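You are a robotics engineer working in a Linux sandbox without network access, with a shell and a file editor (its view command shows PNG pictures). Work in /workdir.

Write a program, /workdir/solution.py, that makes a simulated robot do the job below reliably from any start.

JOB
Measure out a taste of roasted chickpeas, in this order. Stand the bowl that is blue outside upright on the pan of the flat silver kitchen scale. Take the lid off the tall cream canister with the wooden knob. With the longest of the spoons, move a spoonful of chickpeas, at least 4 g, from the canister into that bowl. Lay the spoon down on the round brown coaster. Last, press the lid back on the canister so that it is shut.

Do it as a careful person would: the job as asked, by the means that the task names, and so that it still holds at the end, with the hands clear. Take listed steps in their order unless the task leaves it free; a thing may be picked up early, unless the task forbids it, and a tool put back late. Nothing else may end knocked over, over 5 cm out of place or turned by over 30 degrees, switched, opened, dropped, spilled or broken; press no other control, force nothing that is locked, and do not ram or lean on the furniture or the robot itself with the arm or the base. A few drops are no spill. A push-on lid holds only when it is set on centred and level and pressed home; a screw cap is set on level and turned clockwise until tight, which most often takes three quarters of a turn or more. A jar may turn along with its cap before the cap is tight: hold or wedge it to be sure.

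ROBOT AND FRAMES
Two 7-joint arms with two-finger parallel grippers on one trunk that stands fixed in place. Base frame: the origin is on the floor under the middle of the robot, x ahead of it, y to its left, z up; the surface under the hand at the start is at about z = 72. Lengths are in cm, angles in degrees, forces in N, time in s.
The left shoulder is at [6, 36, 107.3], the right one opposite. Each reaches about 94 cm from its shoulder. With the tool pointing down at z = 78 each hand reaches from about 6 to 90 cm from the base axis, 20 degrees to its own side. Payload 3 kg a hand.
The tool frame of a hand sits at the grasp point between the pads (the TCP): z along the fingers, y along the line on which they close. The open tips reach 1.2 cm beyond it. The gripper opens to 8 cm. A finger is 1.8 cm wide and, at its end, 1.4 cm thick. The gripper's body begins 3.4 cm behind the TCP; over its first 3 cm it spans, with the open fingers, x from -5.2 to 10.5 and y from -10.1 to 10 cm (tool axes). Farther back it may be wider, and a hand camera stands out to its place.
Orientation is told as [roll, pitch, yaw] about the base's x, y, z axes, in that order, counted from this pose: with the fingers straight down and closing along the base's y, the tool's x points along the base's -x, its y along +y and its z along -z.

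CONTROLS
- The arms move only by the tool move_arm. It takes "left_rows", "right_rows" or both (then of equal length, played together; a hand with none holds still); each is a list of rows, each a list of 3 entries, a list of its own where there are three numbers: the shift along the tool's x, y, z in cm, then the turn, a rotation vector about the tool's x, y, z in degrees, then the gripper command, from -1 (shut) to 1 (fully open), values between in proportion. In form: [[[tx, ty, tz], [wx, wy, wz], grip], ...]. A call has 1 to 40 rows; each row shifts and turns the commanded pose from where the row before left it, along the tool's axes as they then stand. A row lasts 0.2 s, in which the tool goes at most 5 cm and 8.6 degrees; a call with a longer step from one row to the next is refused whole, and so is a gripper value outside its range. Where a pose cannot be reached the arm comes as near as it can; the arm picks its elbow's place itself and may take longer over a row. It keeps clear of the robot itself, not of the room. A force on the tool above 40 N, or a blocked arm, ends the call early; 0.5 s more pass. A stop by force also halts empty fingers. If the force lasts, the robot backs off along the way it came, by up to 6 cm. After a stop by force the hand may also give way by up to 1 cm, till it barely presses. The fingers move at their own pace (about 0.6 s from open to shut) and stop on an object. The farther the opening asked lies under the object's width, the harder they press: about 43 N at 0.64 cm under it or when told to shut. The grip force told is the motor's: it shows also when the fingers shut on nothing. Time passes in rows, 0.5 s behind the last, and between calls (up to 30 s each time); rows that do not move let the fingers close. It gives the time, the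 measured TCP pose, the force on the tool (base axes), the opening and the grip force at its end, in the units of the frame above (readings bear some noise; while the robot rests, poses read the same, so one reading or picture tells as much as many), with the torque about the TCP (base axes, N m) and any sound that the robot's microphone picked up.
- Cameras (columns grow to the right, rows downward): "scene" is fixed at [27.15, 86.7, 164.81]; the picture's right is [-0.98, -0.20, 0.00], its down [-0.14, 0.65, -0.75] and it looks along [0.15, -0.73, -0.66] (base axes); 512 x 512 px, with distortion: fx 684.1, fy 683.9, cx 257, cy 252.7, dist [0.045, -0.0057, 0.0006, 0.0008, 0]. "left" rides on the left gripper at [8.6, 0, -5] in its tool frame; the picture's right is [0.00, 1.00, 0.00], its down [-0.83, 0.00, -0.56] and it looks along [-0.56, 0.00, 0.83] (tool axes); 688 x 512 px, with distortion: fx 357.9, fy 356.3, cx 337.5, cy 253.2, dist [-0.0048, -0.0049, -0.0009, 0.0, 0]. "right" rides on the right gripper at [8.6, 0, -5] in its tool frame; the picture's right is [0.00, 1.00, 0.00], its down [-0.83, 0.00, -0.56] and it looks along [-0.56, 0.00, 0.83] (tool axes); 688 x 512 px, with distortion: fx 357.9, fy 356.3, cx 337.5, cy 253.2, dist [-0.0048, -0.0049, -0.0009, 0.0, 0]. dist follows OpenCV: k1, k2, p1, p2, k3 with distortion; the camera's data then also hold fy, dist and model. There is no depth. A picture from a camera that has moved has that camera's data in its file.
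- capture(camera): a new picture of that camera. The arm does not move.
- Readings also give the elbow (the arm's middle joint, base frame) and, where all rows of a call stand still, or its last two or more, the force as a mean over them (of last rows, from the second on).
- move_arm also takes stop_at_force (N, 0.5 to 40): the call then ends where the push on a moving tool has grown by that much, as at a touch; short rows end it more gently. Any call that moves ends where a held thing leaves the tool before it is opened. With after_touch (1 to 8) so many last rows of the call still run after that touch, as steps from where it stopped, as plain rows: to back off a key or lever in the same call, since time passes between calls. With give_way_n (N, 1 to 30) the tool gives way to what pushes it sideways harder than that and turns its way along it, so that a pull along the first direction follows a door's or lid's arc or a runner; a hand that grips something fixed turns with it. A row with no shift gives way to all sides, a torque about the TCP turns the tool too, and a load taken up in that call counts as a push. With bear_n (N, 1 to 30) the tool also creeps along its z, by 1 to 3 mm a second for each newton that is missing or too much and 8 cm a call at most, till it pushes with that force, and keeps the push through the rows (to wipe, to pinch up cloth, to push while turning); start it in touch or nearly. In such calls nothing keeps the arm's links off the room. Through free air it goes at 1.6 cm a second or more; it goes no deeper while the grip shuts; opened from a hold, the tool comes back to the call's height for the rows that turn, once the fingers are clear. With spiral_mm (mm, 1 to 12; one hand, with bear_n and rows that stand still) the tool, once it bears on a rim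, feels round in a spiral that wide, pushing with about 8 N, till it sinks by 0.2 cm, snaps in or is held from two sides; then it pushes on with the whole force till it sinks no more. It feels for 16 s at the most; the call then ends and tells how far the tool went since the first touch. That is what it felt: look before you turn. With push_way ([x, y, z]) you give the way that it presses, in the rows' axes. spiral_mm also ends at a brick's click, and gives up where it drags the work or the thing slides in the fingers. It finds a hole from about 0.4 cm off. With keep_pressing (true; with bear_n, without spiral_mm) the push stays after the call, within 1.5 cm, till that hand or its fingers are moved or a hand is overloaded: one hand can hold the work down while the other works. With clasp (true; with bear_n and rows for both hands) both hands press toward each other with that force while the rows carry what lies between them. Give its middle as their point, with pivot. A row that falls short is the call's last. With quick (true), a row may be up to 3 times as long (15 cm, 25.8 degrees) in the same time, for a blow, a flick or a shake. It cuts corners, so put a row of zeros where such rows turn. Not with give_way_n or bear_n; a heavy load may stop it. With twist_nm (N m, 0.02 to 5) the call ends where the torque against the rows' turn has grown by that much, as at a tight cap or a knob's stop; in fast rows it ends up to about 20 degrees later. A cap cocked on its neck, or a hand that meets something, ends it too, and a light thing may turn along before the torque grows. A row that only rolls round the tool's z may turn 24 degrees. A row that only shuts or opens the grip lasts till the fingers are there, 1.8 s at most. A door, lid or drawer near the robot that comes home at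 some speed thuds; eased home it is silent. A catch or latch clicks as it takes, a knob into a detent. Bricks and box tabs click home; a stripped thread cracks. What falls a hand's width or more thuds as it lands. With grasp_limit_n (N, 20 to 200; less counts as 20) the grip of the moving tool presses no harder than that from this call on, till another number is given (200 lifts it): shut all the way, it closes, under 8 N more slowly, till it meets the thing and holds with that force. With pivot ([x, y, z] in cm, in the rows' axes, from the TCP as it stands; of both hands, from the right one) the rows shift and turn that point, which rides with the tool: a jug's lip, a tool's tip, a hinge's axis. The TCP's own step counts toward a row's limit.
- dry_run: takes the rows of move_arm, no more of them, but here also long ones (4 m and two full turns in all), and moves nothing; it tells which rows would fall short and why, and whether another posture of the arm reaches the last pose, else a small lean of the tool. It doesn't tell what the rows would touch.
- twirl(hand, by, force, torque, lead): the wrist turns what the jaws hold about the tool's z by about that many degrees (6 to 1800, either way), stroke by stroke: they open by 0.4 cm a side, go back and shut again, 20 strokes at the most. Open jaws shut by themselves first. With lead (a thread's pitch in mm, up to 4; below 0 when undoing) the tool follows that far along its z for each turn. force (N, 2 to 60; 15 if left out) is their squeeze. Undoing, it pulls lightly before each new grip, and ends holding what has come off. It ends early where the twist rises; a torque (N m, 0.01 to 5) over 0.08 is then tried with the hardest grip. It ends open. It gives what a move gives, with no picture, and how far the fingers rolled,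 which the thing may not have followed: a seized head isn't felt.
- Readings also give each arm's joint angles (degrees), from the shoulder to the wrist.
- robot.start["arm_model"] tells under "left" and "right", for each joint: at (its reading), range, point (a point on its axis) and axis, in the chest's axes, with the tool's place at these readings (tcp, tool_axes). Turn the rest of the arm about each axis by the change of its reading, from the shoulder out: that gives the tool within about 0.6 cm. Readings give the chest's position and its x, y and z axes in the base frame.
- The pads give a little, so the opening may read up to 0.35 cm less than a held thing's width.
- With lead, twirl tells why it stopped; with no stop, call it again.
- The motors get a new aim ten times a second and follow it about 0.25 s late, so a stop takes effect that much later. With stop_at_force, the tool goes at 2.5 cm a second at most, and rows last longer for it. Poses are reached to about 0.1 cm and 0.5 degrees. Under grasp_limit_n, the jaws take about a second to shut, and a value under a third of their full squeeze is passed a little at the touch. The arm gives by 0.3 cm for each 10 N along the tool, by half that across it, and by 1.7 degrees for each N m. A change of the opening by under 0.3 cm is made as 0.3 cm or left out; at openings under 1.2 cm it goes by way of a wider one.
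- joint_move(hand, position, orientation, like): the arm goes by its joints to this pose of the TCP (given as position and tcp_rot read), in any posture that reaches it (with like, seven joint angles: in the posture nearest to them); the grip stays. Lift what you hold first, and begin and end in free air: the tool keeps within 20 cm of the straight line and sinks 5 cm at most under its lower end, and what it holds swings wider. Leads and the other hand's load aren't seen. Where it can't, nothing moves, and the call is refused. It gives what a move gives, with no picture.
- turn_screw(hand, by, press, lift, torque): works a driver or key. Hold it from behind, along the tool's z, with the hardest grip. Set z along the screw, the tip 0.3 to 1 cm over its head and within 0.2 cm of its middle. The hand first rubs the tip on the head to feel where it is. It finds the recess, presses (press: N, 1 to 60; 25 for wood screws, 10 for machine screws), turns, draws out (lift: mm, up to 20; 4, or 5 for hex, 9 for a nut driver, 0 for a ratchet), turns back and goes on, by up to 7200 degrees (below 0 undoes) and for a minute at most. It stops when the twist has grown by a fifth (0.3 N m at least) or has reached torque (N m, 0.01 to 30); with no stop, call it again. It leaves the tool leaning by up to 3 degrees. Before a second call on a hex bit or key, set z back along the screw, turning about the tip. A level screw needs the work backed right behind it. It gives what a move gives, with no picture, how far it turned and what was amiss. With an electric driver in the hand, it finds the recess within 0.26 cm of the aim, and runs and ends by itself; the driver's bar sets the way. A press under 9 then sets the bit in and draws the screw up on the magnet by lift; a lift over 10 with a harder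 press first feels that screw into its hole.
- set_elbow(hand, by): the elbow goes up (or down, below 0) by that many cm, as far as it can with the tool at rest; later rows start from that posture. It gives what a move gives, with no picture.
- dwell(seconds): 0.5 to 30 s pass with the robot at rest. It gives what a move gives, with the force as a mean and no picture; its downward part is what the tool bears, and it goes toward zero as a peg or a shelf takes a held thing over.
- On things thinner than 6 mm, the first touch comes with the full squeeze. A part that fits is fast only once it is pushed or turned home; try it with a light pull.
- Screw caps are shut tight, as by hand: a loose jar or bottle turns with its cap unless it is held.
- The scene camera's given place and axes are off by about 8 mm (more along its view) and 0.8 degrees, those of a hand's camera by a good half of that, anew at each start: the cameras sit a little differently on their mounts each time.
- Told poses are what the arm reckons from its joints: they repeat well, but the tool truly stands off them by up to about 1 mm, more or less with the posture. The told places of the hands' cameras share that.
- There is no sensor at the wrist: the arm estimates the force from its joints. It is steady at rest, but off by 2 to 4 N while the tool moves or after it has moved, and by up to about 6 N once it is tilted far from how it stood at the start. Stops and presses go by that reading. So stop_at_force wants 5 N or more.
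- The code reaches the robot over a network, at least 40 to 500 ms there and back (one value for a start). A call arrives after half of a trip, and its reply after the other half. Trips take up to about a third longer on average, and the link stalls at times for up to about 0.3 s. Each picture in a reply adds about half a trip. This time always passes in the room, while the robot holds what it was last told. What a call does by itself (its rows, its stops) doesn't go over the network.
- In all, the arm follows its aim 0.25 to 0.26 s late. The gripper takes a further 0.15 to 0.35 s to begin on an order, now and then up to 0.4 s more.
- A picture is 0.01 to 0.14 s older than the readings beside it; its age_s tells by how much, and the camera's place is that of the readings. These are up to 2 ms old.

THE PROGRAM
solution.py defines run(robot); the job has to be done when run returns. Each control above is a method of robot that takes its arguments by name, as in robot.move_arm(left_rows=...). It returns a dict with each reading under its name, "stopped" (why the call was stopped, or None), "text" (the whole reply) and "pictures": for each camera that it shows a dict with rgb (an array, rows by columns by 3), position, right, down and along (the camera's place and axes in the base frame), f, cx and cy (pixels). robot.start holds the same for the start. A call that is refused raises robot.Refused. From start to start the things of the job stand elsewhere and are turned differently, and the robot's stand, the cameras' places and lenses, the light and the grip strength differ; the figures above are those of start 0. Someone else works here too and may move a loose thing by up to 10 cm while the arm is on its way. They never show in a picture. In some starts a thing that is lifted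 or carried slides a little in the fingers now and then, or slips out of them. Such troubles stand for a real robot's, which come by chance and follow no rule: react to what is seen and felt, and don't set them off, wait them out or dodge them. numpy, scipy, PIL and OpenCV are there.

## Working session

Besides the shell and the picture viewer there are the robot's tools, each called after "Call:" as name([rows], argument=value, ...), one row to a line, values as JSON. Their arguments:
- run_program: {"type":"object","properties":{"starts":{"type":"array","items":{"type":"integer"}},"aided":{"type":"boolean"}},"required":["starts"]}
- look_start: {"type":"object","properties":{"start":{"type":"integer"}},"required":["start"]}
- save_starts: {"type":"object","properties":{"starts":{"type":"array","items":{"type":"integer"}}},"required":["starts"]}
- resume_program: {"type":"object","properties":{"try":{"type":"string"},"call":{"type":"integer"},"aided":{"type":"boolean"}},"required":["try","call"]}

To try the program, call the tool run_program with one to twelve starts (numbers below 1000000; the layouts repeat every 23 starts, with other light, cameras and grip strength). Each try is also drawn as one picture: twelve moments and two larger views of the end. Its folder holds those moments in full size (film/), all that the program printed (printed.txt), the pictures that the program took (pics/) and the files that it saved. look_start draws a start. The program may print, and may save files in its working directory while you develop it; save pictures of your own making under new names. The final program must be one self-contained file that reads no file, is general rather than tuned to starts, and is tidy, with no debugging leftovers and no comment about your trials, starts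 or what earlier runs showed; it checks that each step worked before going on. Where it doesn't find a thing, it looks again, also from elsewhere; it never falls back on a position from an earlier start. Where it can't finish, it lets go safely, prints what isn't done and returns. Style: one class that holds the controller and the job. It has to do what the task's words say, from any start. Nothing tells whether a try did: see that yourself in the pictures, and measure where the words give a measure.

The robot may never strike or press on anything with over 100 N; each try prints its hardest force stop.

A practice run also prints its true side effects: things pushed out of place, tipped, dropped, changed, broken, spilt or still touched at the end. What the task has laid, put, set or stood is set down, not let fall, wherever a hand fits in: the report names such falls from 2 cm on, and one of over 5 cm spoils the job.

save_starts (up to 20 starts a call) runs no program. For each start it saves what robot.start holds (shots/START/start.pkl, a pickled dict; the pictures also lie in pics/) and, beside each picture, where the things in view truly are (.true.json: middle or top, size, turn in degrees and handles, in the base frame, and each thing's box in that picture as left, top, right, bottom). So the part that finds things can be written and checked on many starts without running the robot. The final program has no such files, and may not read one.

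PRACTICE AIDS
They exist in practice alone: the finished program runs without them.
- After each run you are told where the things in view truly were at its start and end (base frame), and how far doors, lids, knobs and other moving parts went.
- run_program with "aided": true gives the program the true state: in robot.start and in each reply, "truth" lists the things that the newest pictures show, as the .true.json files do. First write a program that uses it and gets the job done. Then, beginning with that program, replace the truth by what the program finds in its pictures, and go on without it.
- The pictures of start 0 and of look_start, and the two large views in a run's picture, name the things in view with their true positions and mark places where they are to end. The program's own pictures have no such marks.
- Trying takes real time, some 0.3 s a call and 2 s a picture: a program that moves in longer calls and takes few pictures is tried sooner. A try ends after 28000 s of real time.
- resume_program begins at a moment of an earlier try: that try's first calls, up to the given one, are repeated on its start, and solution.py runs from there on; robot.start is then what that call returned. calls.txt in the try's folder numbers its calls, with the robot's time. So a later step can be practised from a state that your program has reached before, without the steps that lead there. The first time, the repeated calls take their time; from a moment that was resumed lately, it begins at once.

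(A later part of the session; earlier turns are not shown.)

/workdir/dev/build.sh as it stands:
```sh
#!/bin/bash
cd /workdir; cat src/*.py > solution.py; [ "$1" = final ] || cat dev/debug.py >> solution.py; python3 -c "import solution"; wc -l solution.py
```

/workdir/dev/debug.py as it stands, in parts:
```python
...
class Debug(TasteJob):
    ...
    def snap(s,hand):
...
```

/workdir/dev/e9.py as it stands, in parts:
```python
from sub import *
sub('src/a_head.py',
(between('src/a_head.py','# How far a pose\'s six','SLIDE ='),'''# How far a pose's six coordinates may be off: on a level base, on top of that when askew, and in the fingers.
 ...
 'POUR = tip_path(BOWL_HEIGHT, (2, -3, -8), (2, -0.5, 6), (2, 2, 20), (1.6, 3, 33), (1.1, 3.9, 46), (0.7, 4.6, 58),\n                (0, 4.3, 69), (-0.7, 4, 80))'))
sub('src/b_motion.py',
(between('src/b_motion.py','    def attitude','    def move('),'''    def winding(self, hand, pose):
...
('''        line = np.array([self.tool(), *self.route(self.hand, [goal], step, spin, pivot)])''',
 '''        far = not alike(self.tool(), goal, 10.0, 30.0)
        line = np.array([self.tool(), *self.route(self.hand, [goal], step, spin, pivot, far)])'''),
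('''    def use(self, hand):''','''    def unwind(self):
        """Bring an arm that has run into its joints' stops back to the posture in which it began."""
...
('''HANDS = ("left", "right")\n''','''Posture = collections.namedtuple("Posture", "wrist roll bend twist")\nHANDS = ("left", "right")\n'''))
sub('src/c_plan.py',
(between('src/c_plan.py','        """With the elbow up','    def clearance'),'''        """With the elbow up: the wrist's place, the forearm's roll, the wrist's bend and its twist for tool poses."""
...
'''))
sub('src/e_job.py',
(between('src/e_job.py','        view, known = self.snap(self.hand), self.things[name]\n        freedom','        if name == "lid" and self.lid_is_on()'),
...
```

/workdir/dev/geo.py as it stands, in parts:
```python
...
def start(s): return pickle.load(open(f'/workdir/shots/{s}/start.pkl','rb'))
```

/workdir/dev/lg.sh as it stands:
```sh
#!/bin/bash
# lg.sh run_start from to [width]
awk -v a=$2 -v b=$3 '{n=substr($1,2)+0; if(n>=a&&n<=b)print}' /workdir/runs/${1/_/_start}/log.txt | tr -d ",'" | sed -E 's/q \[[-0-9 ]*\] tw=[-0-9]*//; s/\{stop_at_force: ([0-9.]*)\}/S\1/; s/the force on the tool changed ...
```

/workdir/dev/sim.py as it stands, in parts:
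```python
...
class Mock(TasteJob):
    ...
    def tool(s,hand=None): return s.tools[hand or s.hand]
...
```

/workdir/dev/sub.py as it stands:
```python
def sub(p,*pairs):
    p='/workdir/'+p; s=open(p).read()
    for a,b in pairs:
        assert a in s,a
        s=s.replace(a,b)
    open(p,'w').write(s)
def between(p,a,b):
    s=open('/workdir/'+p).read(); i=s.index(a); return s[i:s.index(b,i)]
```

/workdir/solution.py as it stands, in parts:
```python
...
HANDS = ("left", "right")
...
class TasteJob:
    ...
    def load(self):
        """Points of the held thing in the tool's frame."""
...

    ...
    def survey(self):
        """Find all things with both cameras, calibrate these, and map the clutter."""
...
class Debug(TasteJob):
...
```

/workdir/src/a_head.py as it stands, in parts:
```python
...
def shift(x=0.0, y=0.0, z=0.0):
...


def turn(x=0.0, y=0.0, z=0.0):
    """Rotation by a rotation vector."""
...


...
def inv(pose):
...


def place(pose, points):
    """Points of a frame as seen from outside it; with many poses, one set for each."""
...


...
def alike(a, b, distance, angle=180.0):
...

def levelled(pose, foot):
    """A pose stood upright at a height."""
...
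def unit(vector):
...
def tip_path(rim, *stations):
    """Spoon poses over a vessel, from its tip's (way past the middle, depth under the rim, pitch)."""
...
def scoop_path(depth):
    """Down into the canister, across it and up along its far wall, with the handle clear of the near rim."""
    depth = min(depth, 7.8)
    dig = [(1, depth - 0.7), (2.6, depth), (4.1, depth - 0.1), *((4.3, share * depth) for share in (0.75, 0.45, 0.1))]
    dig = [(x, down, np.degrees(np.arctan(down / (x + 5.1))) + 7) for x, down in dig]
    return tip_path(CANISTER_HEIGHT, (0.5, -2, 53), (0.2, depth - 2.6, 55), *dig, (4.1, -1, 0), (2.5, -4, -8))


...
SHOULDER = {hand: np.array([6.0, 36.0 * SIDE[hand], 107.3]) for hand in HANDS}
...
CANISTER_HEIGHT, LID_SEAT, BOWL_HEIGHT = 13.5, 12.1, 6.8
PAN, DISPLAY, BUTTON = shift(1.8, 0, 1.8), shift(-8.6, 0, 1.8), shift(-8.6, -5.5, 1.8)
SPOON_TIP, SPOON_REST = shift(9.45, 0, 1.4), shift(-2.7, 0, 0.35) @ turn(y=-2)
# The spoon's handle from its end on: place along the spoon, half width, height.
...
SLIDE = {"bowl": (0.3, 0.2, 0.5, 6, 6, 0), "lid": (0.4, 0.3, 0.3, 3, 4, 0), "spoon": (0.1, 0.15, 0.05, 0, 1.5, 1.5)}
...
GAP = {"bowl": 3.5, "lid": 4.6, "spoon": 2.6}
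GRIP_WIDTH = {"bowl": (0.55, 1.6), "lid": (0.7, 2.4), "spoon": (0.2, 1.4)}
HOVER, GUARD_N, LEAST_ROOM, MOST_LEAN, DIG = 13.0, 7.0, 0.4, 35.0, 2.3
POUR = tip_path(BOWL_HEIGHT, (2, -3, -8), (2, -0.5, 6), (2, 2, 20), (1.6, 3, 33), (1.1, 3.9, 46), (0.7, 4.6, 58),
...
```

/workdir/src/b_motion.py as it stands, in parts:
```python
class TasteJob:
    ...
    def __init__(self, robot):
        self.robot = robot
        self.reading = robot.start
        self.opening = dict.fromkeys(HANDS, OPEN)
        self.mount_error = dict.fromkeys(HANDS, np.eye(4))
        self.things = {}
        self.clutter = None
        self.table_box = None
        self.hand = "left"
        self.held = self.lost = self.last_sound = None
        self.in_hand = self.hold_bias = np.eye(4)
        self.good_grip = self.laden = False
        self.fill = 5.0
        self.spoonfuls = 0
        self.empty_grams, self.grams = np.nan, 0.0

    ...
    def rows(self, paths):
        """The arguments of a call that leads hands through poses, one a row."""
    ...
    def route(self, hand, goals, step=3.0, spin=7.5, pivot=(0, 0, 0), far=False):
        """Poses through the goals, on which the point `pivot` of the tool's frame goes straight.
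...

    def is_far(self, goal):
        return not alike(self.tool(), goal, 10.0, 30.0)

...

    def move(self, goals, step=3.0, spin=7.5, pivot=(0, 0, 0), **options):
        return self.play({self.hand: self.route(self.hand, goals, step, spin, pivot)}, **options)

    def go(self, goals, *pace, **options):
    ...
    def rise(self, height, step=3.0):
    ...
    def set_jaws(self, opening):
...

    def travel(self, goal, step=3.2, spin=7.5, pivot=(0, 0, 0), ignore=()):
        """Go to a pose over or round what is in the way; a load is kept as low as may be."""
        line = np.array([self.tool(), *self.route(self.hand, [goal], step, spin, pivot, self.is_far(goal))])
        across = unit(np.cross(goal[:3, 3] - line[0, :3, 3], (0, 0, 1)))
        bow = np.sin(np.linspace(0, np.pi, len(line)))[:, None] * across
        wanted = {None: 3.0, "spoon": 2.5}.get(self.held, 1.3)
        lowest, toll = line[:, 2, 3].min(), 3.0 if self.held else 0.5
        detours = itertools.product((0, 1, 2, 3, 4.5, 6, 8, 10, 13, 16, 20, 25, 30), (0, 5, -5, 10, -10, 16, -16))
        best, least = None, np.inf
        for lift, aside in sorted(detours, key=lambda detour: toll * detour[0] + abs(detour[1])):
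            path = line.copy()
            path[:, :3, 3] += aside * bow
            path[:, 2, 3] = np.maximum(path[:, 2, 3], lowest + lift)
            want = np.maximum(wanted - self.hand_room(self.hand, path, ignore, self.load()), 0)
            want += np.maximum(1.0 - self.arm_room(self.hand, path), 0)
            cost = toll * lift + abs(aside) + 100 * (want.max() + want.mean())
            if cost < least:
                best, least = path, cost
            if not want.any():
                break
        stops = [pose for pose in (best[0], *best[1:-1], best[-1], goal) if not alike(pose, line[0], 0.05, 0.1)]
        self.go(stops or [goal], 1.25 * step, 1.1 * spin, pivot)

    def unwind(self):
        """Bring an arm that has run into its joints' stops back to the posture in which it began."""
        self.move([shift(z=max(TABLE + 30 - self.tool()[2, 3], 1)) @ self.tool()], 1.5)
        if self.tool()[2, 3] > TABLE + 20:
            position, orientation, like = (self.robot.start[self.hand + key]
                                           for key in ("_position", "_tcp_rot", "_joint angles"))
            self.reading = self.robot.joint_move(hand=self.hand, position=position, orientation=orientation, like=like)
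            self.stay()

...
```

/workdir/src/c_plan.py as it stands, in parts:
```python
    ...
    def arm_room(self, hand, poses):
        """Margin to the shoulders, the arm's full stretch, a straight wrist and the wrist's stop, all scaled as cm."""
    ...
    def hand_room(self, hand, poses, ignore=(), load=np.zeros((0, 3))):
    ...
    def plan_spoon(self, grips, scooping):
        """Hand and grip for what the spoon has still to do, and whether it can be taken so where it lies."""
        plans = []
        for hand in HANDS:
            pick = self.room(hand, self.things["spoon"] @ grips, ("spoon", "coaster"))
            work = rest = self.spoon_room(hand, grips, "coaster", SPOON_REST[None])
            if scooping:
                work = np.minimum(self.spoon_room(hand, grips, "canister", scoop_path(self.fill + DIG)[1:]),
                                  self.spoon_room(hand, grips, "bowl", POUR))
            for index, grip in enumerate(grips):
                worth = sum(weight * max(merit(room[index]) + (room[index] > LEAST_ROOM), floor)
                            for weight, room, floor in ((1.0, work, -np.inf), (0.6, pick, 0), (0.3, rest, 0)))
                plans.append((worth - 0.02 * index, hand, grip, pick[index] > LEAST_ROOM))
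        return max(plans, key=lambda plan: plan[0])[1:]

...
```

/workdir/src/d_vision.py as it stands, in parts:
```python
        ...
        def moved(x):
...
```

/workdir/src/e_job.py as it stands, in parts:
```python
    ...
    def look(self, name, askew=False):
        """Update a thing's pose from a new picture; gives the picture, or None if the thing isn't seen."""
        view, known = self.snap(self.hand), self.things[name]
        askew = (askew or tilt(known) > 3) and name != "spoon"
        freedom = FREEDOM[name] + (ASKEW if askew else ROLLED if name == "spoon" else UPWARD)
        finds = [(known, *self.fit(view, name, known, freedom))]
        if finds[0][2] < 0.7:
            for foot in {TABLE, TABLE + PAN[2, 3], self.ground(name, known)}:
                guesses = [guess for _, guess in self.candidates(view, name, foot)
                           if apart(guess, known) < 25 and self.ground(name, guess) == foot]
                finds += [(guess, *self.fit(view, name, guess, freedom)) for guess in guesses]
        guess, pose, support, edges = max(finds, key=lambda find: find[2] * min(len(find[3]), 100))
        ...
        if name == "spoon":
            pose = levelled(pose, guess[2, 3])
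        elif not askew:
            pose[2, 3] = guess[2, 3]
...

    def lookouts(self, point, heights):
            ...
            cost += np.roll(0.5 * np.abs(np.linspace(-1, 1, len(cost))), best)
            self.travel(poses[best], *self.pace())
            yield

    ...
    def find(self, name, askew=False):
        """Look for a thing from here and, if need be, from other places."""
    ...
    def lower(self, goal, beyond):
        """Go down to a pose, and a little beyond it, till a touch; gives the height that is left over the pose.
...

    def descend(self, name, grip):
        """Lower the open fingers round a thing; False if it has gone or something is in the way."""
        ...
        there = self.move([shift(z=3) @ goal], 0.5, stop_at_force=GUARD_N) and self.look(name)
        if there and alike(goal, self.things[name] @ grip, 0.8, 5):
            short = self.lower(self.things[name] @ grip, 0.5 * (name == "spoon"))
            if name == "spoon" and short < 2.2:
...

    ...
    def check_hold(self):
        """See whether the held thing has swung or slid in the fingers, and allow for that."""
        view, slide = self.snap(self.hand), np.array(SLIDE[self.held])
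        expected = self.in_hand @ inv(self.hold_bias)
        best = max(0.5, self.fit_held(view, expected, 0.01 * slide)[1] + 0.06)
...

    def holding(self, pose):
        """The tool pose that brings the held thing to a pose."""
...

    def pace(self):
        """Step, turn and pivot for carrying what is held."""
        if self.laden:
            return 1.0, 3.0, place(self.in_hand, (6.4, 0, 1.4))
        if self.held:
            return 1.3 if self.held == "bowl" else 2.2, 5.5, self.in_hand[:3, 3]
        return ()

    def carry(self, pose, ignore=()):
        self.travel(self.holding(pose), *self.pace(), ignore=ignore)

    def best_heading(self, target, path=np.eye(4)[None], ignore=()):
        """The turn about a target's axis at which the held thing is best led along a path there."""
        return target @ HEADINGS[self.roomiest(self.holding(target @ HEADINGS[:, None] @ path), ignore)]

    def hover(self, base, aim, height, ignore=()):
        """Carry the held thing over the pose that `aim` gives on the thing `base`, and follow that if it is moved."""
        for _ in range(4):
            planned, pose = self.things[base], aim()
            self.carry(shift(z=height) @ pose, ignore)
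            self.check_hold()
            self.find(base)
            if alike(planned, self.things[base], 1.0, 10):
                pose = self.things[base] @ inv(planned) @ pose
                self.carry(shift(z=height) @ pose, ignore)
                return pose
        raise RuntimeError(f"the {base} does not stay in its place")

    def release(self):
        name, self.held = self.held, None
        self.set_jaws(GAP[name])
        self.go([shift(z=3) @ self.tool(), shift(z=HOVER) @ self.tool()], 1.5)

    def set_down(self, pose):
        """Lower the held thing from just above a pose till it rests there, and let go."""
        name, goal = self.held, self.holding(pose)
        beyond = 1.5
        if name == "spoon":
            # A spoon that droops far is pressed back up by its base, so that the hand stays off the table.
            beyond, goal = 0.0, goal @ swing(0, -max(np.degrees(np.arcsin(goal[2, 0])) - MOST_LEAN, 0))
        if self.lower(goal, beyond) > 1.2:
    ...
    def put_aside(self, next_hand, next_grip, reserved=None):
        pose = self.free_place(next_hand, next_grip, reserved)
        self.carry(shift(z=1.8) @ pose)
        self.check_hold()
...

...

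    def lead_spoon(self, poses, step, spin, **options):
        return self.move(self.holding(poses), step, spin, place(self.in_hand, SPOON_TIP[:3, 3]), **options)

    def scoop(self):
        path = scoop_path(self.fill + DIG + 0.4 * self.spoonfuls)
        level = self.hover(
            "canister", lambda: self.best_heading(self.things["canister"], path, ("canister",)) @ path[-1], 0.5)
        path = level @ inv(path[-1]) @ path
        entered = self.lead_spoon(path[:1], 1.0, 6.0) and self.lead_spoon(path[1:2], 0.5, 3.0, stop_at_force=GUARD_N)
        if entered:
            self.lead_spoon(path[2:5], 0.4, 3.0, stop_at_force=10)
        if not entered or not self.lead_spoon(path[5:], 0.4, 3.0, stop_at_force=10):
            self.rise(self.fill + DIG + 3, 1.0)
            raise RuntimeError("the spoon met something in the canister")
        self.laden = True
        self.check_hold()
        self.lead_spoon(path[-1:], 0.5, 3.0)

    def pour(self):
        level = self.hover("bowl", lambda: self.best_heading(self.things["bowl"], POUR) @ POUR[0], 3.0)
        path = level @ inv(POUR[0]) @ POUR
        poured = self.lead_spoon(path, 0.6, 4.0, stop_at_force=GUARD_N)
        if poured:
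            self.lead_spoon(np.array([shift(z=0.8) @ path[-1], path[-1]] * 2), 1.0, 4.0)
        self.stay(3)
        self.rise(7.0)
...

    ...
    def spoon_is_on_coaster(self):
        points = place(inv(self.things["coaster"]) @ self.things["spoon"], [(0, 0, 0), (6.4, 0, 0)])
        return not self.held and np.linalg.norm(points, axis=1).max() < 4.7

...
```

```bash
cd /workdir && dev/lg.sh 015_50 88 140 170
```

```text
[88 121s] look p25 lid True [1.00/173] moved=0.31 err=[0.07 0.05 0.0] tilt=0/0
[90 125s] mv r 14 [77.39 -6.09 98.99] d=0.16/0.6 F [-0.7 -0.9 0.9] w 4.6 
[91 125s] look p26 canister True [1.00/278] moved=0.14 err=[0.08 -0.15 0.05] tilt=0/0
[91 125s] fill p26 4.5
[91 125s] STEP serve
[92 128s] mv r 12 [47.11 -10.95 86.8] d=0.21/0.3 F [-0.5 -0.6 1.1] w 2.6 
[93 128s] look p27 spoon True [0.44/82 0.93/178 0.57/108 0.47/86] moved=1.84 err=[0.01 -0.01 0.0] tilt=0/17 yaw=-0
[94 130s] mv r 2 [46.41 -9.29 86.51] d=0.12/0.4 F [-0.9 -1.0 1.6] w 2.6 
[95 130s] look p28 spoon True [0.90/174] moved=0.04 err=[0.03 0.03 0.0] tilt=0/17 yaw=-0
[96 131s] mv r 2 [46.52 -9.13 83.59] d=0.08/0.4 F [0.4 -0.8 2.0] w 2.6 
[97 135s] mv r 14 S7.0 [46.45 -9.18 76.53] d=0.08/0.4 F [1.2 -0.9 2.6] w 2.6 
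[98 135s] look p29 spoon True [0.94/288] moved=0.05 err=[-0.02 0.03 0.0] tilt=0/17 yaw=-0
[99 138s] mv r 15 S6 [46.4 -9.22 73.55] d=0.46/0.3 F [-0.7 -2.1 2.0] w 2.6 row 15 (right hand): FORCE
[100 139s] mv r 1 [46.42 -9.22 73.69] d=0.02/0.0 F [-0.4 -1.5 0.4] w 2.6 
[101 141s] mv r 3 [46.42 -9.22 73.69] d=0.00/0.0 F [-0.3 -1.6 0.5] w 0.91 
[102 141s] grasp p30 spoon True [0.78/157 0.73/148] err=[-0.02 0.03 0.0] tilt=0/18 yaw=-1 in_hand [2.61 0.33 3.7 ] bias [-0.02 -0. -0.08] [-0. 1. 0.1]
[103 142s] mv r 4 [46.41 -9.26 76.65] d=0.06/0.1 F [-0.1 -0.8 -1.0] w 0.91 
[104 142s] hold p31 spoon [0.75/149 0.96/193] [ 0.25 -0.06 0.16] [ 0.1 -9.5 1.3] err=[0.41 -0.21 -0.73] tilt=10/18 yaw=-1
[106 147s] mv r 19 [70.48 -4.37 88.28] d=0.04/0.5 F [-0.5 -0.5 3.0] w 0.94 
[107 147s] hold p32 spoon [0.49/107 0.87/132] [ 0.22 -0.13 0.04] [ 0. 0.9 -0.7] err=[0.26 -0.67 -0.33] tilt=9/23 yaw=-1
[108 147s] look p33 canister True [0.93/225] moved=0.27 err=[-0.15 -0.0 0.05] tilt=0/0
[109 149s] mv r 2 [70.04 -4.18 88.19] d=0.05/0.6 F [0.0 -0.2 1.5] w 0.94 
[110 152s] mv r 11 [72.56 -6.75 98.81] d=0.06/0.6 F [-1.6 -1.6 -0.2] w 0.94 
[111 155s] mv r 13 S7.0 [72.66 -6.85 92.99] d=0.08/0.2 F [0.1 -2.2 2.4] w 0.91 
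[112 158s] mv r 15 S10 [73.82 -7.94 88.58] d=0.05/0.2 F [-1.0 -1.1 1.7] w 0.91 
[113 165s] mv r 30 S10 [70.01 -4.13 87.55] d=0.11/0.1 F [-0.6 -0.5 1.0] w 0.21 
[114 165s] hold p34 spoon [0.29/72 0.64/101] [-0.03 -0.38 -0.03] [-0.1 3.9 3.1] err=[0.14 -0.68 0.19] tilt=12/88 yaw=-11
[115 166s] mv r 2 [69.81 -4.49 87.68] d=0.04/0.3 F [-1.1 -0.5 0.7] w 0.21 
[117 174s] mv r 33 [52.7 -16.21 84.86] d=0.11/0.4 F [0.3 -1.4 1.4] w 0.21 
[118 174s] hold p35 spoon [0.39/79 0.44/89] [ 0. -0. 0.] [ 0. -0. -0.] err=[-0.2 -0.6 0.21] tilt=8/86 yaw=-12
[119 174s] look p36 bowl True [0.89/212] moved=0.26 err=[-0.0 -0.04 0.0] tilt=0/0
[120 175s] mv r 2 [52.5 -16.2 84.75] d=0.09/0.2 F [-0.1 -2.0 2.0] w 0.21 
[121 183s] mv r 33 S7.0 [54.86 -24.77 90.46] d=0.04/0.2 F [-0.9 -1.9 1.5] w 0.21 
[122 184s] mv r 4 [54.79 -24.73 90.55] d=0.08/0.2 F [-0.4 -2.8 2.9] w 0.21 
[123 186s] mv r 3 [54.79 -24.76 90.51] d=0.05/0.0 F [-0.3 -2.6 2.6] w 0.21 
[124 187s] mv r 3 [54.82 -24.78 97.54] d=0.05/0.1 F [1.5 -2.5 0.0] w 0.21 
[126 190s] mv r 13 [47.48 -23.66 92.11] d=0.06/0.2 F [-0.8 -1.9 0.8] w 0.21 
[127 190s] look p37 scale True [1.00/73] moved=0.09 err=[0.02 0.01 0.0] tilt=0/0
[127 190s] display p37 333.0
[129 194s] mv r 17 [72.19 -2.66 88.25] d=0.10/0.2 F [-1.1 -2.2 0.2] w 0.21 
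[130 194s] hold p38 spoon [0.56/118 0.63/114] [ 0. -0. 0.] [ 0. -0. -0.] err=[0.01 -0.55 0.75] tilt=8/87 yaw=-11
[131 194s] look p39 canister True [0.90/209] moved=0.12 err=[-0.13 0.12 0.05] tilt=0/0
[132 196s] mv r 2 [72.15 -2.43 88.09] d=0.11/0.2 F [-0.5 -1.8 0.6] w 0.18 
[132 196s] ERROR the spoon slipped out of the fingers [serve:1141 scoop:1102 hover:1014 carry:999 travel:364 go:327 move:324 play:290 send:1258 send:280]
[132 196s] RECOVER 
[133 197s] mv r 3 [72.15 -2.43 88.09] d=0.00/0.0 F [-0.5 -1.8 1.0] w 2.6 
[134 199s] mv r 6 [72.09 -2.47 96.17] d=0.11/0.1 F [-0.9 -0.4 0.3] w 2.6 
[135 199s] look p40 spoon True [0.48/42 0.84/36 0.00/14 0.56/53] moved=4.64 err=[1.85 -2.37 -12.5] tilt=0/32 yaw=-4
[136 206s] mv r 22 [31.7 -51.73 114.94] d=0.41/0.5 F [-0.6 -0.9 1.8] w 2.6 
[137 212s] mv l 26 [75.04 -6.46 86.58] d=0.09/0.2 F [0.6 1.8 0.2] w 2.63 
[138 212s] look p41 spoon False [0.00/0 0.31/23 0.25/25] moved=0.00 err=[1.85 -1.87 -12.3] tilt=0/33 yaw=-4
[140 217s] mv l 19 [73.87 -4.71 94.11] d=0.10/0.3 F [0.3 1.3 -0.4] w 2.63 
```

```bash
cd /workdir && tail -25 runs/014_start60/solution.py | cut -c1-200; ls -la runs/015_start68/*.pkl | head -3; python3 - <<'E'
import pickle
d=pickle.load(open('/workdir/runs/015_start68/survey.pkl','rb')); print(d[1].shape,d[1].dtype)
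E
```

```text
        elif np.isnan(self.grams):
            print("Done, but the weight of the chickpeas could not be read.")
        else:
            print(f"Done, with {self.grams:.0f} g of chickpeas in the bowl.")


def run(robot):
    TasteJob(robot).run()

def run(robot):
    import pickle
    j=TasteJob(robot); j.hand='left'; rng=np.random.default_rng(0); out=[]
    j.opening['left']=4.6
    j.move([j.stance('left',55,5,105,0,0)])
    while len(out)<500:
        near=len(out)%2
        x,y=(rng.uniform(22,50),rng.uniform(-42,-8)) if near else (rng.uniform(22,90),rng.uniform(-40,40))
        pose=shift(x,y,rng.uniform(74,104))@turn(z=rng.uniform(0,360))@turn(y=rng.uniform(-50,50))@DOWN
        if j.arm_room('left',pose)<0.3: continue
        path=j.route('left',[pose],10,25,far=True)
        steps=[inv(a)@b for a,b in zip([j.tool(),*path],path)]
        r=robot.dry_run(left_rows=[[s[:3,3].tolist(),rotvec(s).tolist(),0] for s in steps])
        out.append((pose,path,r['text']))
    pickle.dump(out,open('dry.pkl','wb'))
    print(sum('short' in o[2] for o in out))
-rw-r--r-- 1 agent agent 1060356 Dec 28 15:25 runs/015_start68/p01.pkl
-rw-r--r-- 1 agent agent 1060356 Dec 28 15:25 runs/015_start68/p02.pkl
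-rw-r--r-- 1 agent agent 1060822 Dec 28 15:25 runs/015_start68/p03.pkl
(76, 96, 28) float64
```

```bash
cd /workdir && cp -r src /tmp/src_015 && cat > /tmp/ed1.py <<'E'
import os,sys; os.chdir('/workdir'); sys.path.insert(0,'dev')
from sub import *
old=between('src/b_motion.py','    def travel(self','    def unwind')
sub('src/b_motion.py',(old,'''    def pace(self):
        """Step, turn and pivot of a row, to suit what is held."""
        if self.laden:
            return 1.0, 3.0, place(self.in_hand, SPOON_HOLLOW)
        if self.held:
            return 1.3 if self.held == "bowl" else 2.2, 5.5, self.in_hand[:3, 3]
        return 3.2, 7.5, (0, 0, 0)

    def way(self, goal):
        """Poses that lead to a goal over or round what is in the way; a load is kept as low as may be."""
        if alike(self.tool(), goal, 4.0, 30.0):
            return [goal]
        line = np.array([self.tool(), *self.route(self.hand, [goal], *self.pace(), far=True)])
        across = unit(np.cross(goal[:3, 3] - line[0, :3, 3], (0, 0, 1)))
        inward = unit((SHOULDER[self.hand] - line[:, :3, 3].mean(0)) * (1, 1, 0))
        bows = [np.zeros(3), *(size * side for size in (5, 10, 16) for side in (across, -across, inward))]
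        wanted, toll = {None: 3.0, "spoon": 2.5}.get(self.held, 1.3), 3.0 if self.held else 0.5
        detours = [(toll * lift + np.linalg.norm(bow), lift, bow) for lift in LIFTS for bow in bows]
        best, least = None, np.inf
        for cost, lift, bow in sorted(detours, key=lambda detour: detour[0]):
            if cost >= least:
                break
            path = line.copy()
            path[:, :3, 3] += np.sin(np.linspace(0, np.pi, len(line)))[:, None] * bow
            path[:, 2, 3] = np.maximum(path[:, 2, 3], line[:, 2, 3].min() + lift)
            want = np.maximum(wanted - self.hand_room(self.hand, path, load=self.load()), 0)
            want += np.maximum(1.0 - self.arm_room(self.hand, path), 0)
            cost += 100 * (want.max() + want.mean())
            if cost < least:
                best, least = path, cost
        return [pose for pose in (*best, goal) if not alike(pose, line[0], 0.05, 0.1)]

    def in_reach(self, path):
        """Whether the working hand gets to a path and along it, as the robot itself reckons."""
        way = self.way(path[0])[:-1]
        poses = [*way[::len(way) // 20 + 2], *path]
        return "fall short" not in self.robot.dry_run(**self.rows({self.hand: poses}))["text"]

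    def travel(self, goal):
        step, spin, pivot = self.pace()
        self.go(self.way(goal), 1.25 * step, 1.1 * spin, pivot)

'''),
(between('src/b_motion.py','    def is_far','    def move('),''),
('self.good_grip = self.laden = False','self.good_grip = self.laden = self.spoon_rolled = False'))
sub('src/a_head.py',
('SPOON_TIP, SPOON_REST = shift(9.45, 0, 1.4), shift(-2.7, 0, 0.35) @ turn(y=-2)','SPOON_TIP, SPOON_HOLLOW, SPOON_REST = shift(9.45, 0, 1.4), (6.4, 0, 1.4), shift(-2.7, 0, 0.35) @ turn(y=-2)'),
('"spoon": (0.2, 1.4)}','"spoon": (0.08, 1.4)}'),
('HOVER, GUARD_N,','LIFTS = (0, 1, 2, 3, 4.5, 6, 8, 10, 13, 16, 20, 25, 30)\nHOVER, GUARD_N,'))
sub('src/e_job.py',
(between('src/e_job.py','    def pace(self)','    def best_heading'),'''    def carry(self, pose):
        self.travel(self.holding(pose))

'''),
('self.travel(poses[best], *self.pace())','self.travel(poses[best])'),
('''            pose = levelled(pose, guess[2, 3])
        elif not askew''','''            self.spoon_rolled = abs(pose[2, 1]) > np.sin(np.radians(9))
            pose = levelled(pose, guess[2, 3])
        elif not askew'''),
(between('src/e_job.py','    def hover(self','    def release'),'''    def hover(self, base, aim, height):
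        """Carry the held thing over the pose that `aim` gives on the thing `base`, and follow that if it is moved."""
        for _ in range(5):
            planned, hold, pose = self.things[base], self.in_hand, aim()
            self.carry(shift(z=height) @ pose)
            self.check_hold()
            self.find(base)
            if alike(planned, self.things[base], 1.0, 10) and alike(hold, self.in_hand, 5.0, 8):
                pose = self.things[base] @ inv(planned) @ pose
                self.carry(shift(z=height) @ pose)
                return pose
        raise RuntimeError(f"the {base} does not stay in its place")

'''),
('''        if there and alike(goal, self.things[name] @ grip, 0.8, 5):
''','''        if there and name == "spoon" and self.spoon_rolled and alike(goal, self.things[name] @ grip, 0.8, 5):
            there = self.level_spoon(self.things[name] @ grip)
        if there and alike(goal, self.things[name] @ grip, 0.8, 5):
'''),
('''    def descend(self''','''    def level_spoon(self, goal):
        """Press the handle flat with the shut fingers, since a spoon that is gripped aslant flips over."""
        self.set_jaws(0.0)
        self.lower(goal, 0.0)
        self.go([shift(z=3) @ goal], 0.5)
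        self.set_jaws(GAP["spoon"])
        return self.look("spoon")

    def descend(self'''),
('''        view, slide = self.snap(self.hand), np.array(SLIDE[self.held])
''','''        if self.held == "spoon" and self.good_grip and self.reading[self.hand + "_gripper_width"] < 0.4:
            self.good_grip = self.laden = False
            raise RuntimeError("the spoon has flipped in the fingers")
        view, slide = self.snap(self.hand), np.array(SLIDE[self.held])
'''),
('self.carry(shift(z=1.8) @ pose)','self.carry(shift(z=3.0 if self.held == "spoon" else 1.8) @ pose)'),
(between('src/e_job.py','    def lead_spoon','    def pour'),'''    def lead_spoon(self, poses, step, spin, **options):
        """Lead the spoon by its tip; after a touch it goes on a little higher. False if it doesn't get through."""
        tip = SPOON_TIP[:3, 3]
        for lift in (0.0, 0.4, 0.8):
            if self.move(self.holding(shift(z=lift) @ poses), step, spin, place(self.in_hand, tip), **options):
                return True
            poses = poses[np.argmin([np.linalg.norm(place(pose - self.things["spoon"], tip)) for pose in poses]):]
        return False

    def scoop(self):
        path = scoop_path(self.fill + DIG + 0.4 * self.spoonfuls)
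        level = self.hover(
            "canister", lambda: self.best_heading(self.things["canister"], path, ("canister",)) @ path[0], 0.5)
        path = level @ inv(path[0]) @ path
        entered = self.lead_spoon(path[1:2], 1.0, 6.0) and self.lead_spoon(path[2:3], 0.5, 3.0, stop_at_force=GUARD_N)
        if entered:
            self.lead_spoon(path[3:6], 0.4, 3.0, stop_at_force=10)
        if not entered or not self.lead_spoon(path[6:], 0.4, 3.0, stop_at_force=10):
            self.rise(self.fill + DIG + 3, 1.0)
            raise RuntimeError("the spoon met something in the canister")
        self.laden = True
        self.check_hold()
        self.lead_spoon(path[-1:], 0.5, 3.0)

'''),
('[(0, 0, 0), (6.4, 0, 0)])','[(0, 0, 0), (SPOON_HOLLOW[0], 0, 0)])'))
sub('src/a_head.py',('''    return tip_path(CANISTER_HEIGHT, (0.5, -2, 53), (0.2, depth - 2.6, 55), *dig, (4.1, -1, 0), (2.5, -4, -8))''',
'''    level = 2.5, -4, -8
    return tip_path(CANISTER_HEIGHT, level, (0.5, -2, 53), (0.2, depth - 2.6, 55), *dig, (4.1, -1, 0), level)'''))
sub('src/c_plan.py',('scoop_path(self.fill + DIG)[1:]','scoop_path(self.fill + DIG)[2:]'))
E
python3 /tmp/ed1.py && grep -n "ignore" src/e_job.py && dev/build.sh && cd dev && time python3 sim.py 0 2 5 | cut -c1-260
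```

```text
206:    def best_heading(self, target, path=np.eye(4)[None], ignore=()):
208:        return target @ HEADINGS[self.roomiest(self.holding(target @ HEADINGS[:, None] @ path), ignore)]
262:            self.set_down(self.hover("scale", lambda: self.best_heading(self.pan_place(), ignore=("scale",)), 1.8))
374:                                                                ignore=("canister",)), 4.5)
1325 solution.py
Done, with 9 g of chickpeas in the bowl.
0 r:bowl7.9 h-15/4.8 r:lid1.3 put(42,15)c7.0 r:spoon1.2(s5.5 b25) h-60/6.7 h-60/2.5 h-15/3.0 r:lid5.0 h0/8.5 | 198s cpu1 arm0.2 hi3.6 roll57
Done, with 9 g of chickpeas in the bowl.
2 l:bowl5.0 h-75/7.1 l:lid1.3 put(62,15)c7.7 l:spoon4.3(s5.5 b33) h45/4.7 h30/0.8 h30/1.9 l:lid4.5 h-15/5.6 | 197s cpu1 arm0.6 hi3.6 roll46
Done, with 9 g of chickpeas in the bowl.
5 l:bowl4.7 h-90/5.7 l:lid1.3 put(37,24)c7.8 r:spoon1.5(s5.0 b20) h-45/5.0 h-60/2.3 h-15/3.6 r:lid5.5 h-30/6.9 | 201s cpu1 arm0.0 hi3.6 roll59
real	0m4.430s
user	0m4.309s
sys	0m0.320s
```

```bash
cd /workdir && cat > /tmp/ed2.py <<'E'
import os,sys; os.chdir('/workdir'); sys.path.insert(0,'dev')
from sub import *
sub('src/b_motion.py',('''        line = np.array([self.tool(), *self.route(self.hand, [goal], *self.pace(), far=True)])
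''','''        far = not alike(self.tool(), goal, 10.0, 30.0)
        line = np.array([self.tool(), *self.route(self.hand, [goal], *self.pace(), far)])
'''))
sub('src/e_job.py',('''            poses = poses[np.argmin([np.linalg.norm(place(pose - self.things["spoon"], tip)) for pose in poses]):]
''','''            gaps = place(poses, [tip])[:, 0] - place(self.things["spoon"], tip)
            poses = poses[np.linalg.norm(gaps, axis=1).argmin():]
'''))
E
python3 /tmp/ed2.py && dev/build.sh && cd dev && (python3 stress.py 0 46 > s0.txt & python3 stress.py 46 92 > s1.txt; wait; cat s0.txt s1.txt | cut -c1-250)
cat > /workdir/dev/resume.py <<'E'
# resume.py run_start pNN "code"  -> solution.py that restores the state saved with that picture and runs code
import sys,pickle,zlib,base64,subprocess,numpy as np
r='/workdir/runs/'+sys.argv[1].replace('_','_start')
d=pickle.load(open(f'{r}/p{int(sys.argv[2]):02d}.pkl','rb')); _,cl,box,_=pickle.load(open(r+'/survey.pkl','rb'))
st=dict(things=d['things'],held=d['held'],in_hand=d['in_hand'],hold_bias=d['bias'],mount_error=d['mount'],hand=d['hand'],table_box=box,clutter=np.round(cl*4).clip(-127,127).astype(np.int8))
subprocess.run(['/workdir/dev/build.sh'])
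code='\n'.join('        '+l for l in sys.argv[3].split('\n'))
open('/workdir/solution.py','a').write(f'''
import zlib,base64
def run(robot):
    j=Debug(robot); j.__dict__.update(pickle.loads(zlib.decompress(base64.b64decode({base64.b64encode(zlib.compress(pickle.dumps(st)))!r})))); j.clutter=j.clutter/4
    j.opening={{h:(0.0 if j.held and h==j.hand else robot.start[h+'_gripper_width']) for h in HANDS}}
    try:
{code}
    except Exception as e:
        print(traceback.format_exc()[-600:])
    print(j.notes)
''')
E
```

```text
1327 solution.py
Counter({True: 46})
88 19 coaster [] Done, with 9 g of chickpe ['reach-4:pour/hover', 'reach-6:pour/hover'] 
Counter({True: 46})
```

```bash
cd /workdir && python3 dev/resume.py 015_68 27 "j.fill=4.3; j.empty_grams=333
j.rise(10)
for step in (j.serve,j.rest_spoon): j.attempt(step)"; cd dev; python3 stress.py 88 89 v
```

```text
1327 solution.py
88 19 coaster [] Done, with 9 g of chickpe ['reach-4:pour/hover', 'reach-6:pour/hover'] l:bowl3.5 h-15/6.9 l:lid1.3 put(57,15)c5.4 l:spoon0.6(s5.0 b20) h60/7.3 droop30 h-135/0.4 h-7/1.4 l:lid3.1 h15/7.3
Counter({True: 1})
```

Call:
resume_program(try="015_start68", call=84, aided=true)

```text
start 68: the program ran to its end; ended at 207 s after 52 calls; force stops 0; side effects: none; picture: runs/016_start68/film.png
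truly, at the start (base frame, cm): rinsing bowl middle [39.3, 22.5, 75.4], turned 68.0 degrees; kitchen scale pan top [45.8, -21.0, 73.8], turned -90.0 degrees; chickpea canister middle [66.0, -6.0, 78.7], turned -171.0 degrees; spoon middle [44.0, 1.0, 72.9], turned 65.0 degrees; coaster middle [82.7, 3.7, 72.3], turned 1.0 degrees; mug middle [66.4, 38.2, 84.4], turned -114.0 degrees; mug middle [73.3, 37.5, 84.4], turned -128.0 degrees; lid middle [66.0, -6.0, 86.3], turned -171.0 degrees; saucer middle [62.5, -30.5, 72.9], turned -90.0 degrees; teaspoon middle [73.0, -31.0, 72.7], turned 93.0 degrees; tea cup middle [82.2, 38.1, 83.6], turned -97.0 degrees; teaspoon middle [77.0, -31.0, 72.7], turned 86.0 degrees; paper napkin middle [67.5, 49.9, 81.2], its own corners [[60.7, 56.6, 83.7], [60.4, 43.1, 83.4], [75.4, 43.1, 80.8], [75.4, 56.7, 80.8]], 100% lying open; paper napkin middle [67.5, 50.0, 81.0], its own corners [[60.7, 56.7, 83.5], [60.4, 43.1, 83.2], [75.4, 43.2, 80.7], [75.4, 56.8, 80.7]], 98% lying open; paper napkin middle [67.5, 49.9, 80.9], its own corners [[60.6, 56.6, 83.3], [60.4, 43.1, 83.1], [75.4, 43.1, 80.6], [75.4, 56.7, 80.6]], 100% lying open; paper napkin middle [67.5, 50.0, 80.8], its own corners [[60.6, 56.7, 83.2], [60.4, 43.1, 82.9], [75.4, 43.2, 80.5], [75.4, 56.8, 80.5]], 97% lying open
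truly, at the end (base frame, cm): rinsing bowl middle [45.8, -22.3, 77.2], turned -37.0 degrees; kitchen scale pan top [45.8, -21.0, 73.8], turned -90.0 degrees; chickpea canister middle [66.0, -6.0, 78.7], turned -171.0 degrees; spoon middle [82.0, 6.6, 73.2], turned -75.0 degrees; coaster middle [82.7, 3.7, 72.3], turned 1.0 degrees; lid middle [60.3, 12.3, 74.2], turned -172.0 degrees; tea cup middle [82.2, 38.1, 83.6], turned -97.0 degrees; mug middle [73.3, 37.5, 84.4], turned -128.0 degrees; mug middle [66.4, 38.2, 84.4], turned -114.0 degrees; serving tray middle [80.0, 45.0, 82.0], turned -90.0 degrees; low stool middle [82.2, 45.5, 76.0], turned -97.0 degrees; sugar bowl lid middle [90.0, -27.5, 79.6], turned -90.0 degrees; sugar bowl middle [90.0, -27.5, 75.2], turned -90.0 degrees; zip bag middle [89.5, 51.1, 83.2]; peanut packet middle [90.0, 51.0, 84.8], turned -91.0 degrees; mixture packet middle [83.3, 52.0, 82.8], turned 178.0 degrees
truly, parts that move: kitchen scale tare button slides from 0 (shut) to 2 (open) mm: -0 at the start, -0 to -0 on the way, -0 at the end
[340.0]
```

```bash
cd /workdir && dev/lg.sh 016_68 0 60 150 | grep -v "^.* mv .* w 0.9. $"
```

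```text
[1 114s] mv l 4 [32.87 -2.1 86.53] d=0.08/0.1 F [-0.1 -0.2 -1.5] w 2.64 
[1 114s] STEP serve
[2 115s] mv l 1 [32.86 -2.24 86.49] d=0.11/0.5 F [0.3 -0.3 0.0] w 2.64 
[3 115s] look p01 spoon True [0.93/180] moved=0.06 err=[-0.15 0.2 0.0] tilt=0/17 yaw=-0
[4 116s] mv l 1 [32.69 -2.07 83.51] d=0.11/0.4 F [0.4 0.1 -1.1] w 2.64 
[5 120s] mv l 14 S7.0 [32.85 -2.19 76.57] d=0.11/0.3 F [0.3 -0.4 0.2] w 2.64 
[6 120s] look p02 spoon True [0.91/250] moved=0.07 err=[-0.08 0.19 0.0] tilt=0/17 yaw=0
[7 121s] mv l 3 [32.85 -2.18 76.57] d=0.01/0.0 F [0.4 -0.3 0.1] w 0.0 
[8 124s] mv l 13 S6 [32.86 -2.24 74.09] d=0.56/0.3 F [0.6 -0.4 0.8] w 0.0 row 13 (left hand): FORCE
[9 125s] mv l 3 S6 [32.89 -2.13 74.1] d=0.57/0.3 F [-0.3 0.5 1.2] w 0.0 row 3 (left hand): FORCE
[10 127s] mv l 5 [32.79 -2.1 76.48] d=0.11/0.4 F [-0.1 -0.5 -2.6] w 0.0 
[11 128s] mv l 3 [32.77 -2.1 76.49] d=0.02/0.0 F [-0.2 -0.5 -2.5] w 2.61 
[12 128s] look p03 spoon True [0.99/270] moved=0.05 err=[0.17 -0.02 0.0] tilt=0/0 yaw=0
[13 132s] mv l 15 S6 [32.89 -2.22 73.46] d=0.43/0.2 F [0.7 -0.2 0.9] w 2.61 row 15 (left hand): FORCE
[14 133s] mv l 1 [32.91 -2.2 73.6] d=0.03/0.1 F [0.1 -1.7 0.4] w 2.61 
[16 135s] grasp p04 spoon True [0.99/179 0.98/180] err=[0.07 0.08 0.0] tilt=0/0 yaw=0 in_hand [3.66 0.01 3.01] bias [0.03 0. 0.14] [-0. -1.4 -0. ]
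[18 136s] hold p05 spoon [0.98/180 0.99/181] [-0. 0. -0.] [-0. 0. 0.] err=[0.17 0.05 -0.03] tilt=0/0 yaw=1
[21 142s] hold p06 spoon [0.87/160 0.99/182] [ 0.05 0.04 -0.02] [ 0. -2.2 0.1] err=[0.24 0.03 -0.15] tilt=6/8 yaw=0
[22 142s] look p07 canister True [0.57/92 0.60/96] moved=0.17 err=[0.13 -0.02 0.05] tilt=0/0
[28 159s] hold p08 spoon [0.95/176 0.95/176] [-0. -0. 0.] [ 0. -0. -0.] err=[0.16 -0.03 -0.12] tilt=8/10 yaw=1
[32 167s] hold p09 spoon [0.95/177 0.97/178] [-0. -0. 0.] [ 0. -0. -0.] err=[0.21 0.07 -0.07] tilt=8/10 yaw=0
[33 167s] look p10 bowl True [0.95/162] moved=0.22 err=[0.07 0.1 0.0] tilt=0/0
[41 185s] look p11 scale True [1.00/74] moved=0.01 err=[0.08 -0.0 0.0] tilt=0/0
[41 185s] display p11 340.0
[41 185s] STEP rest_spoon
[45 198s] hold p12 spoon [0.72/134 0.90/164] [0.1 0.05 0. ] [-0. 3.1 0.6] err=[-0.12 -0.28 0.18] tilt=5/3 yaw=-0
[46 198s] look p13 coaster True [1.00/119] moved=0.29 err=[-0.11 -0.07 0.0] tilt=0/0
[49 204s] mv l 3 [80.91 10.8 73.67] d=0.11/0.0 F [1.4 -0.9 1.2] w 2.58 
[50 207s] mv l 10 [80.93 10.8 86.74] d=0.07/0.0 F [1.1 -1.7 -0.9] w 2.58 
[51 207s] look p14 spoon True [0.83/166] moved=0.17 err=[-0.08 -0.19 0.05] tilt=0/2 yaw=-0
[52 207s] look p15 coaster True [1.00/104] moved=0.04 err=[-0.07 -0.08 0.0] tilt=0/0
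```

```bash
cd /workdir && dev/build.sh
```

```text
1327 solution.py
```

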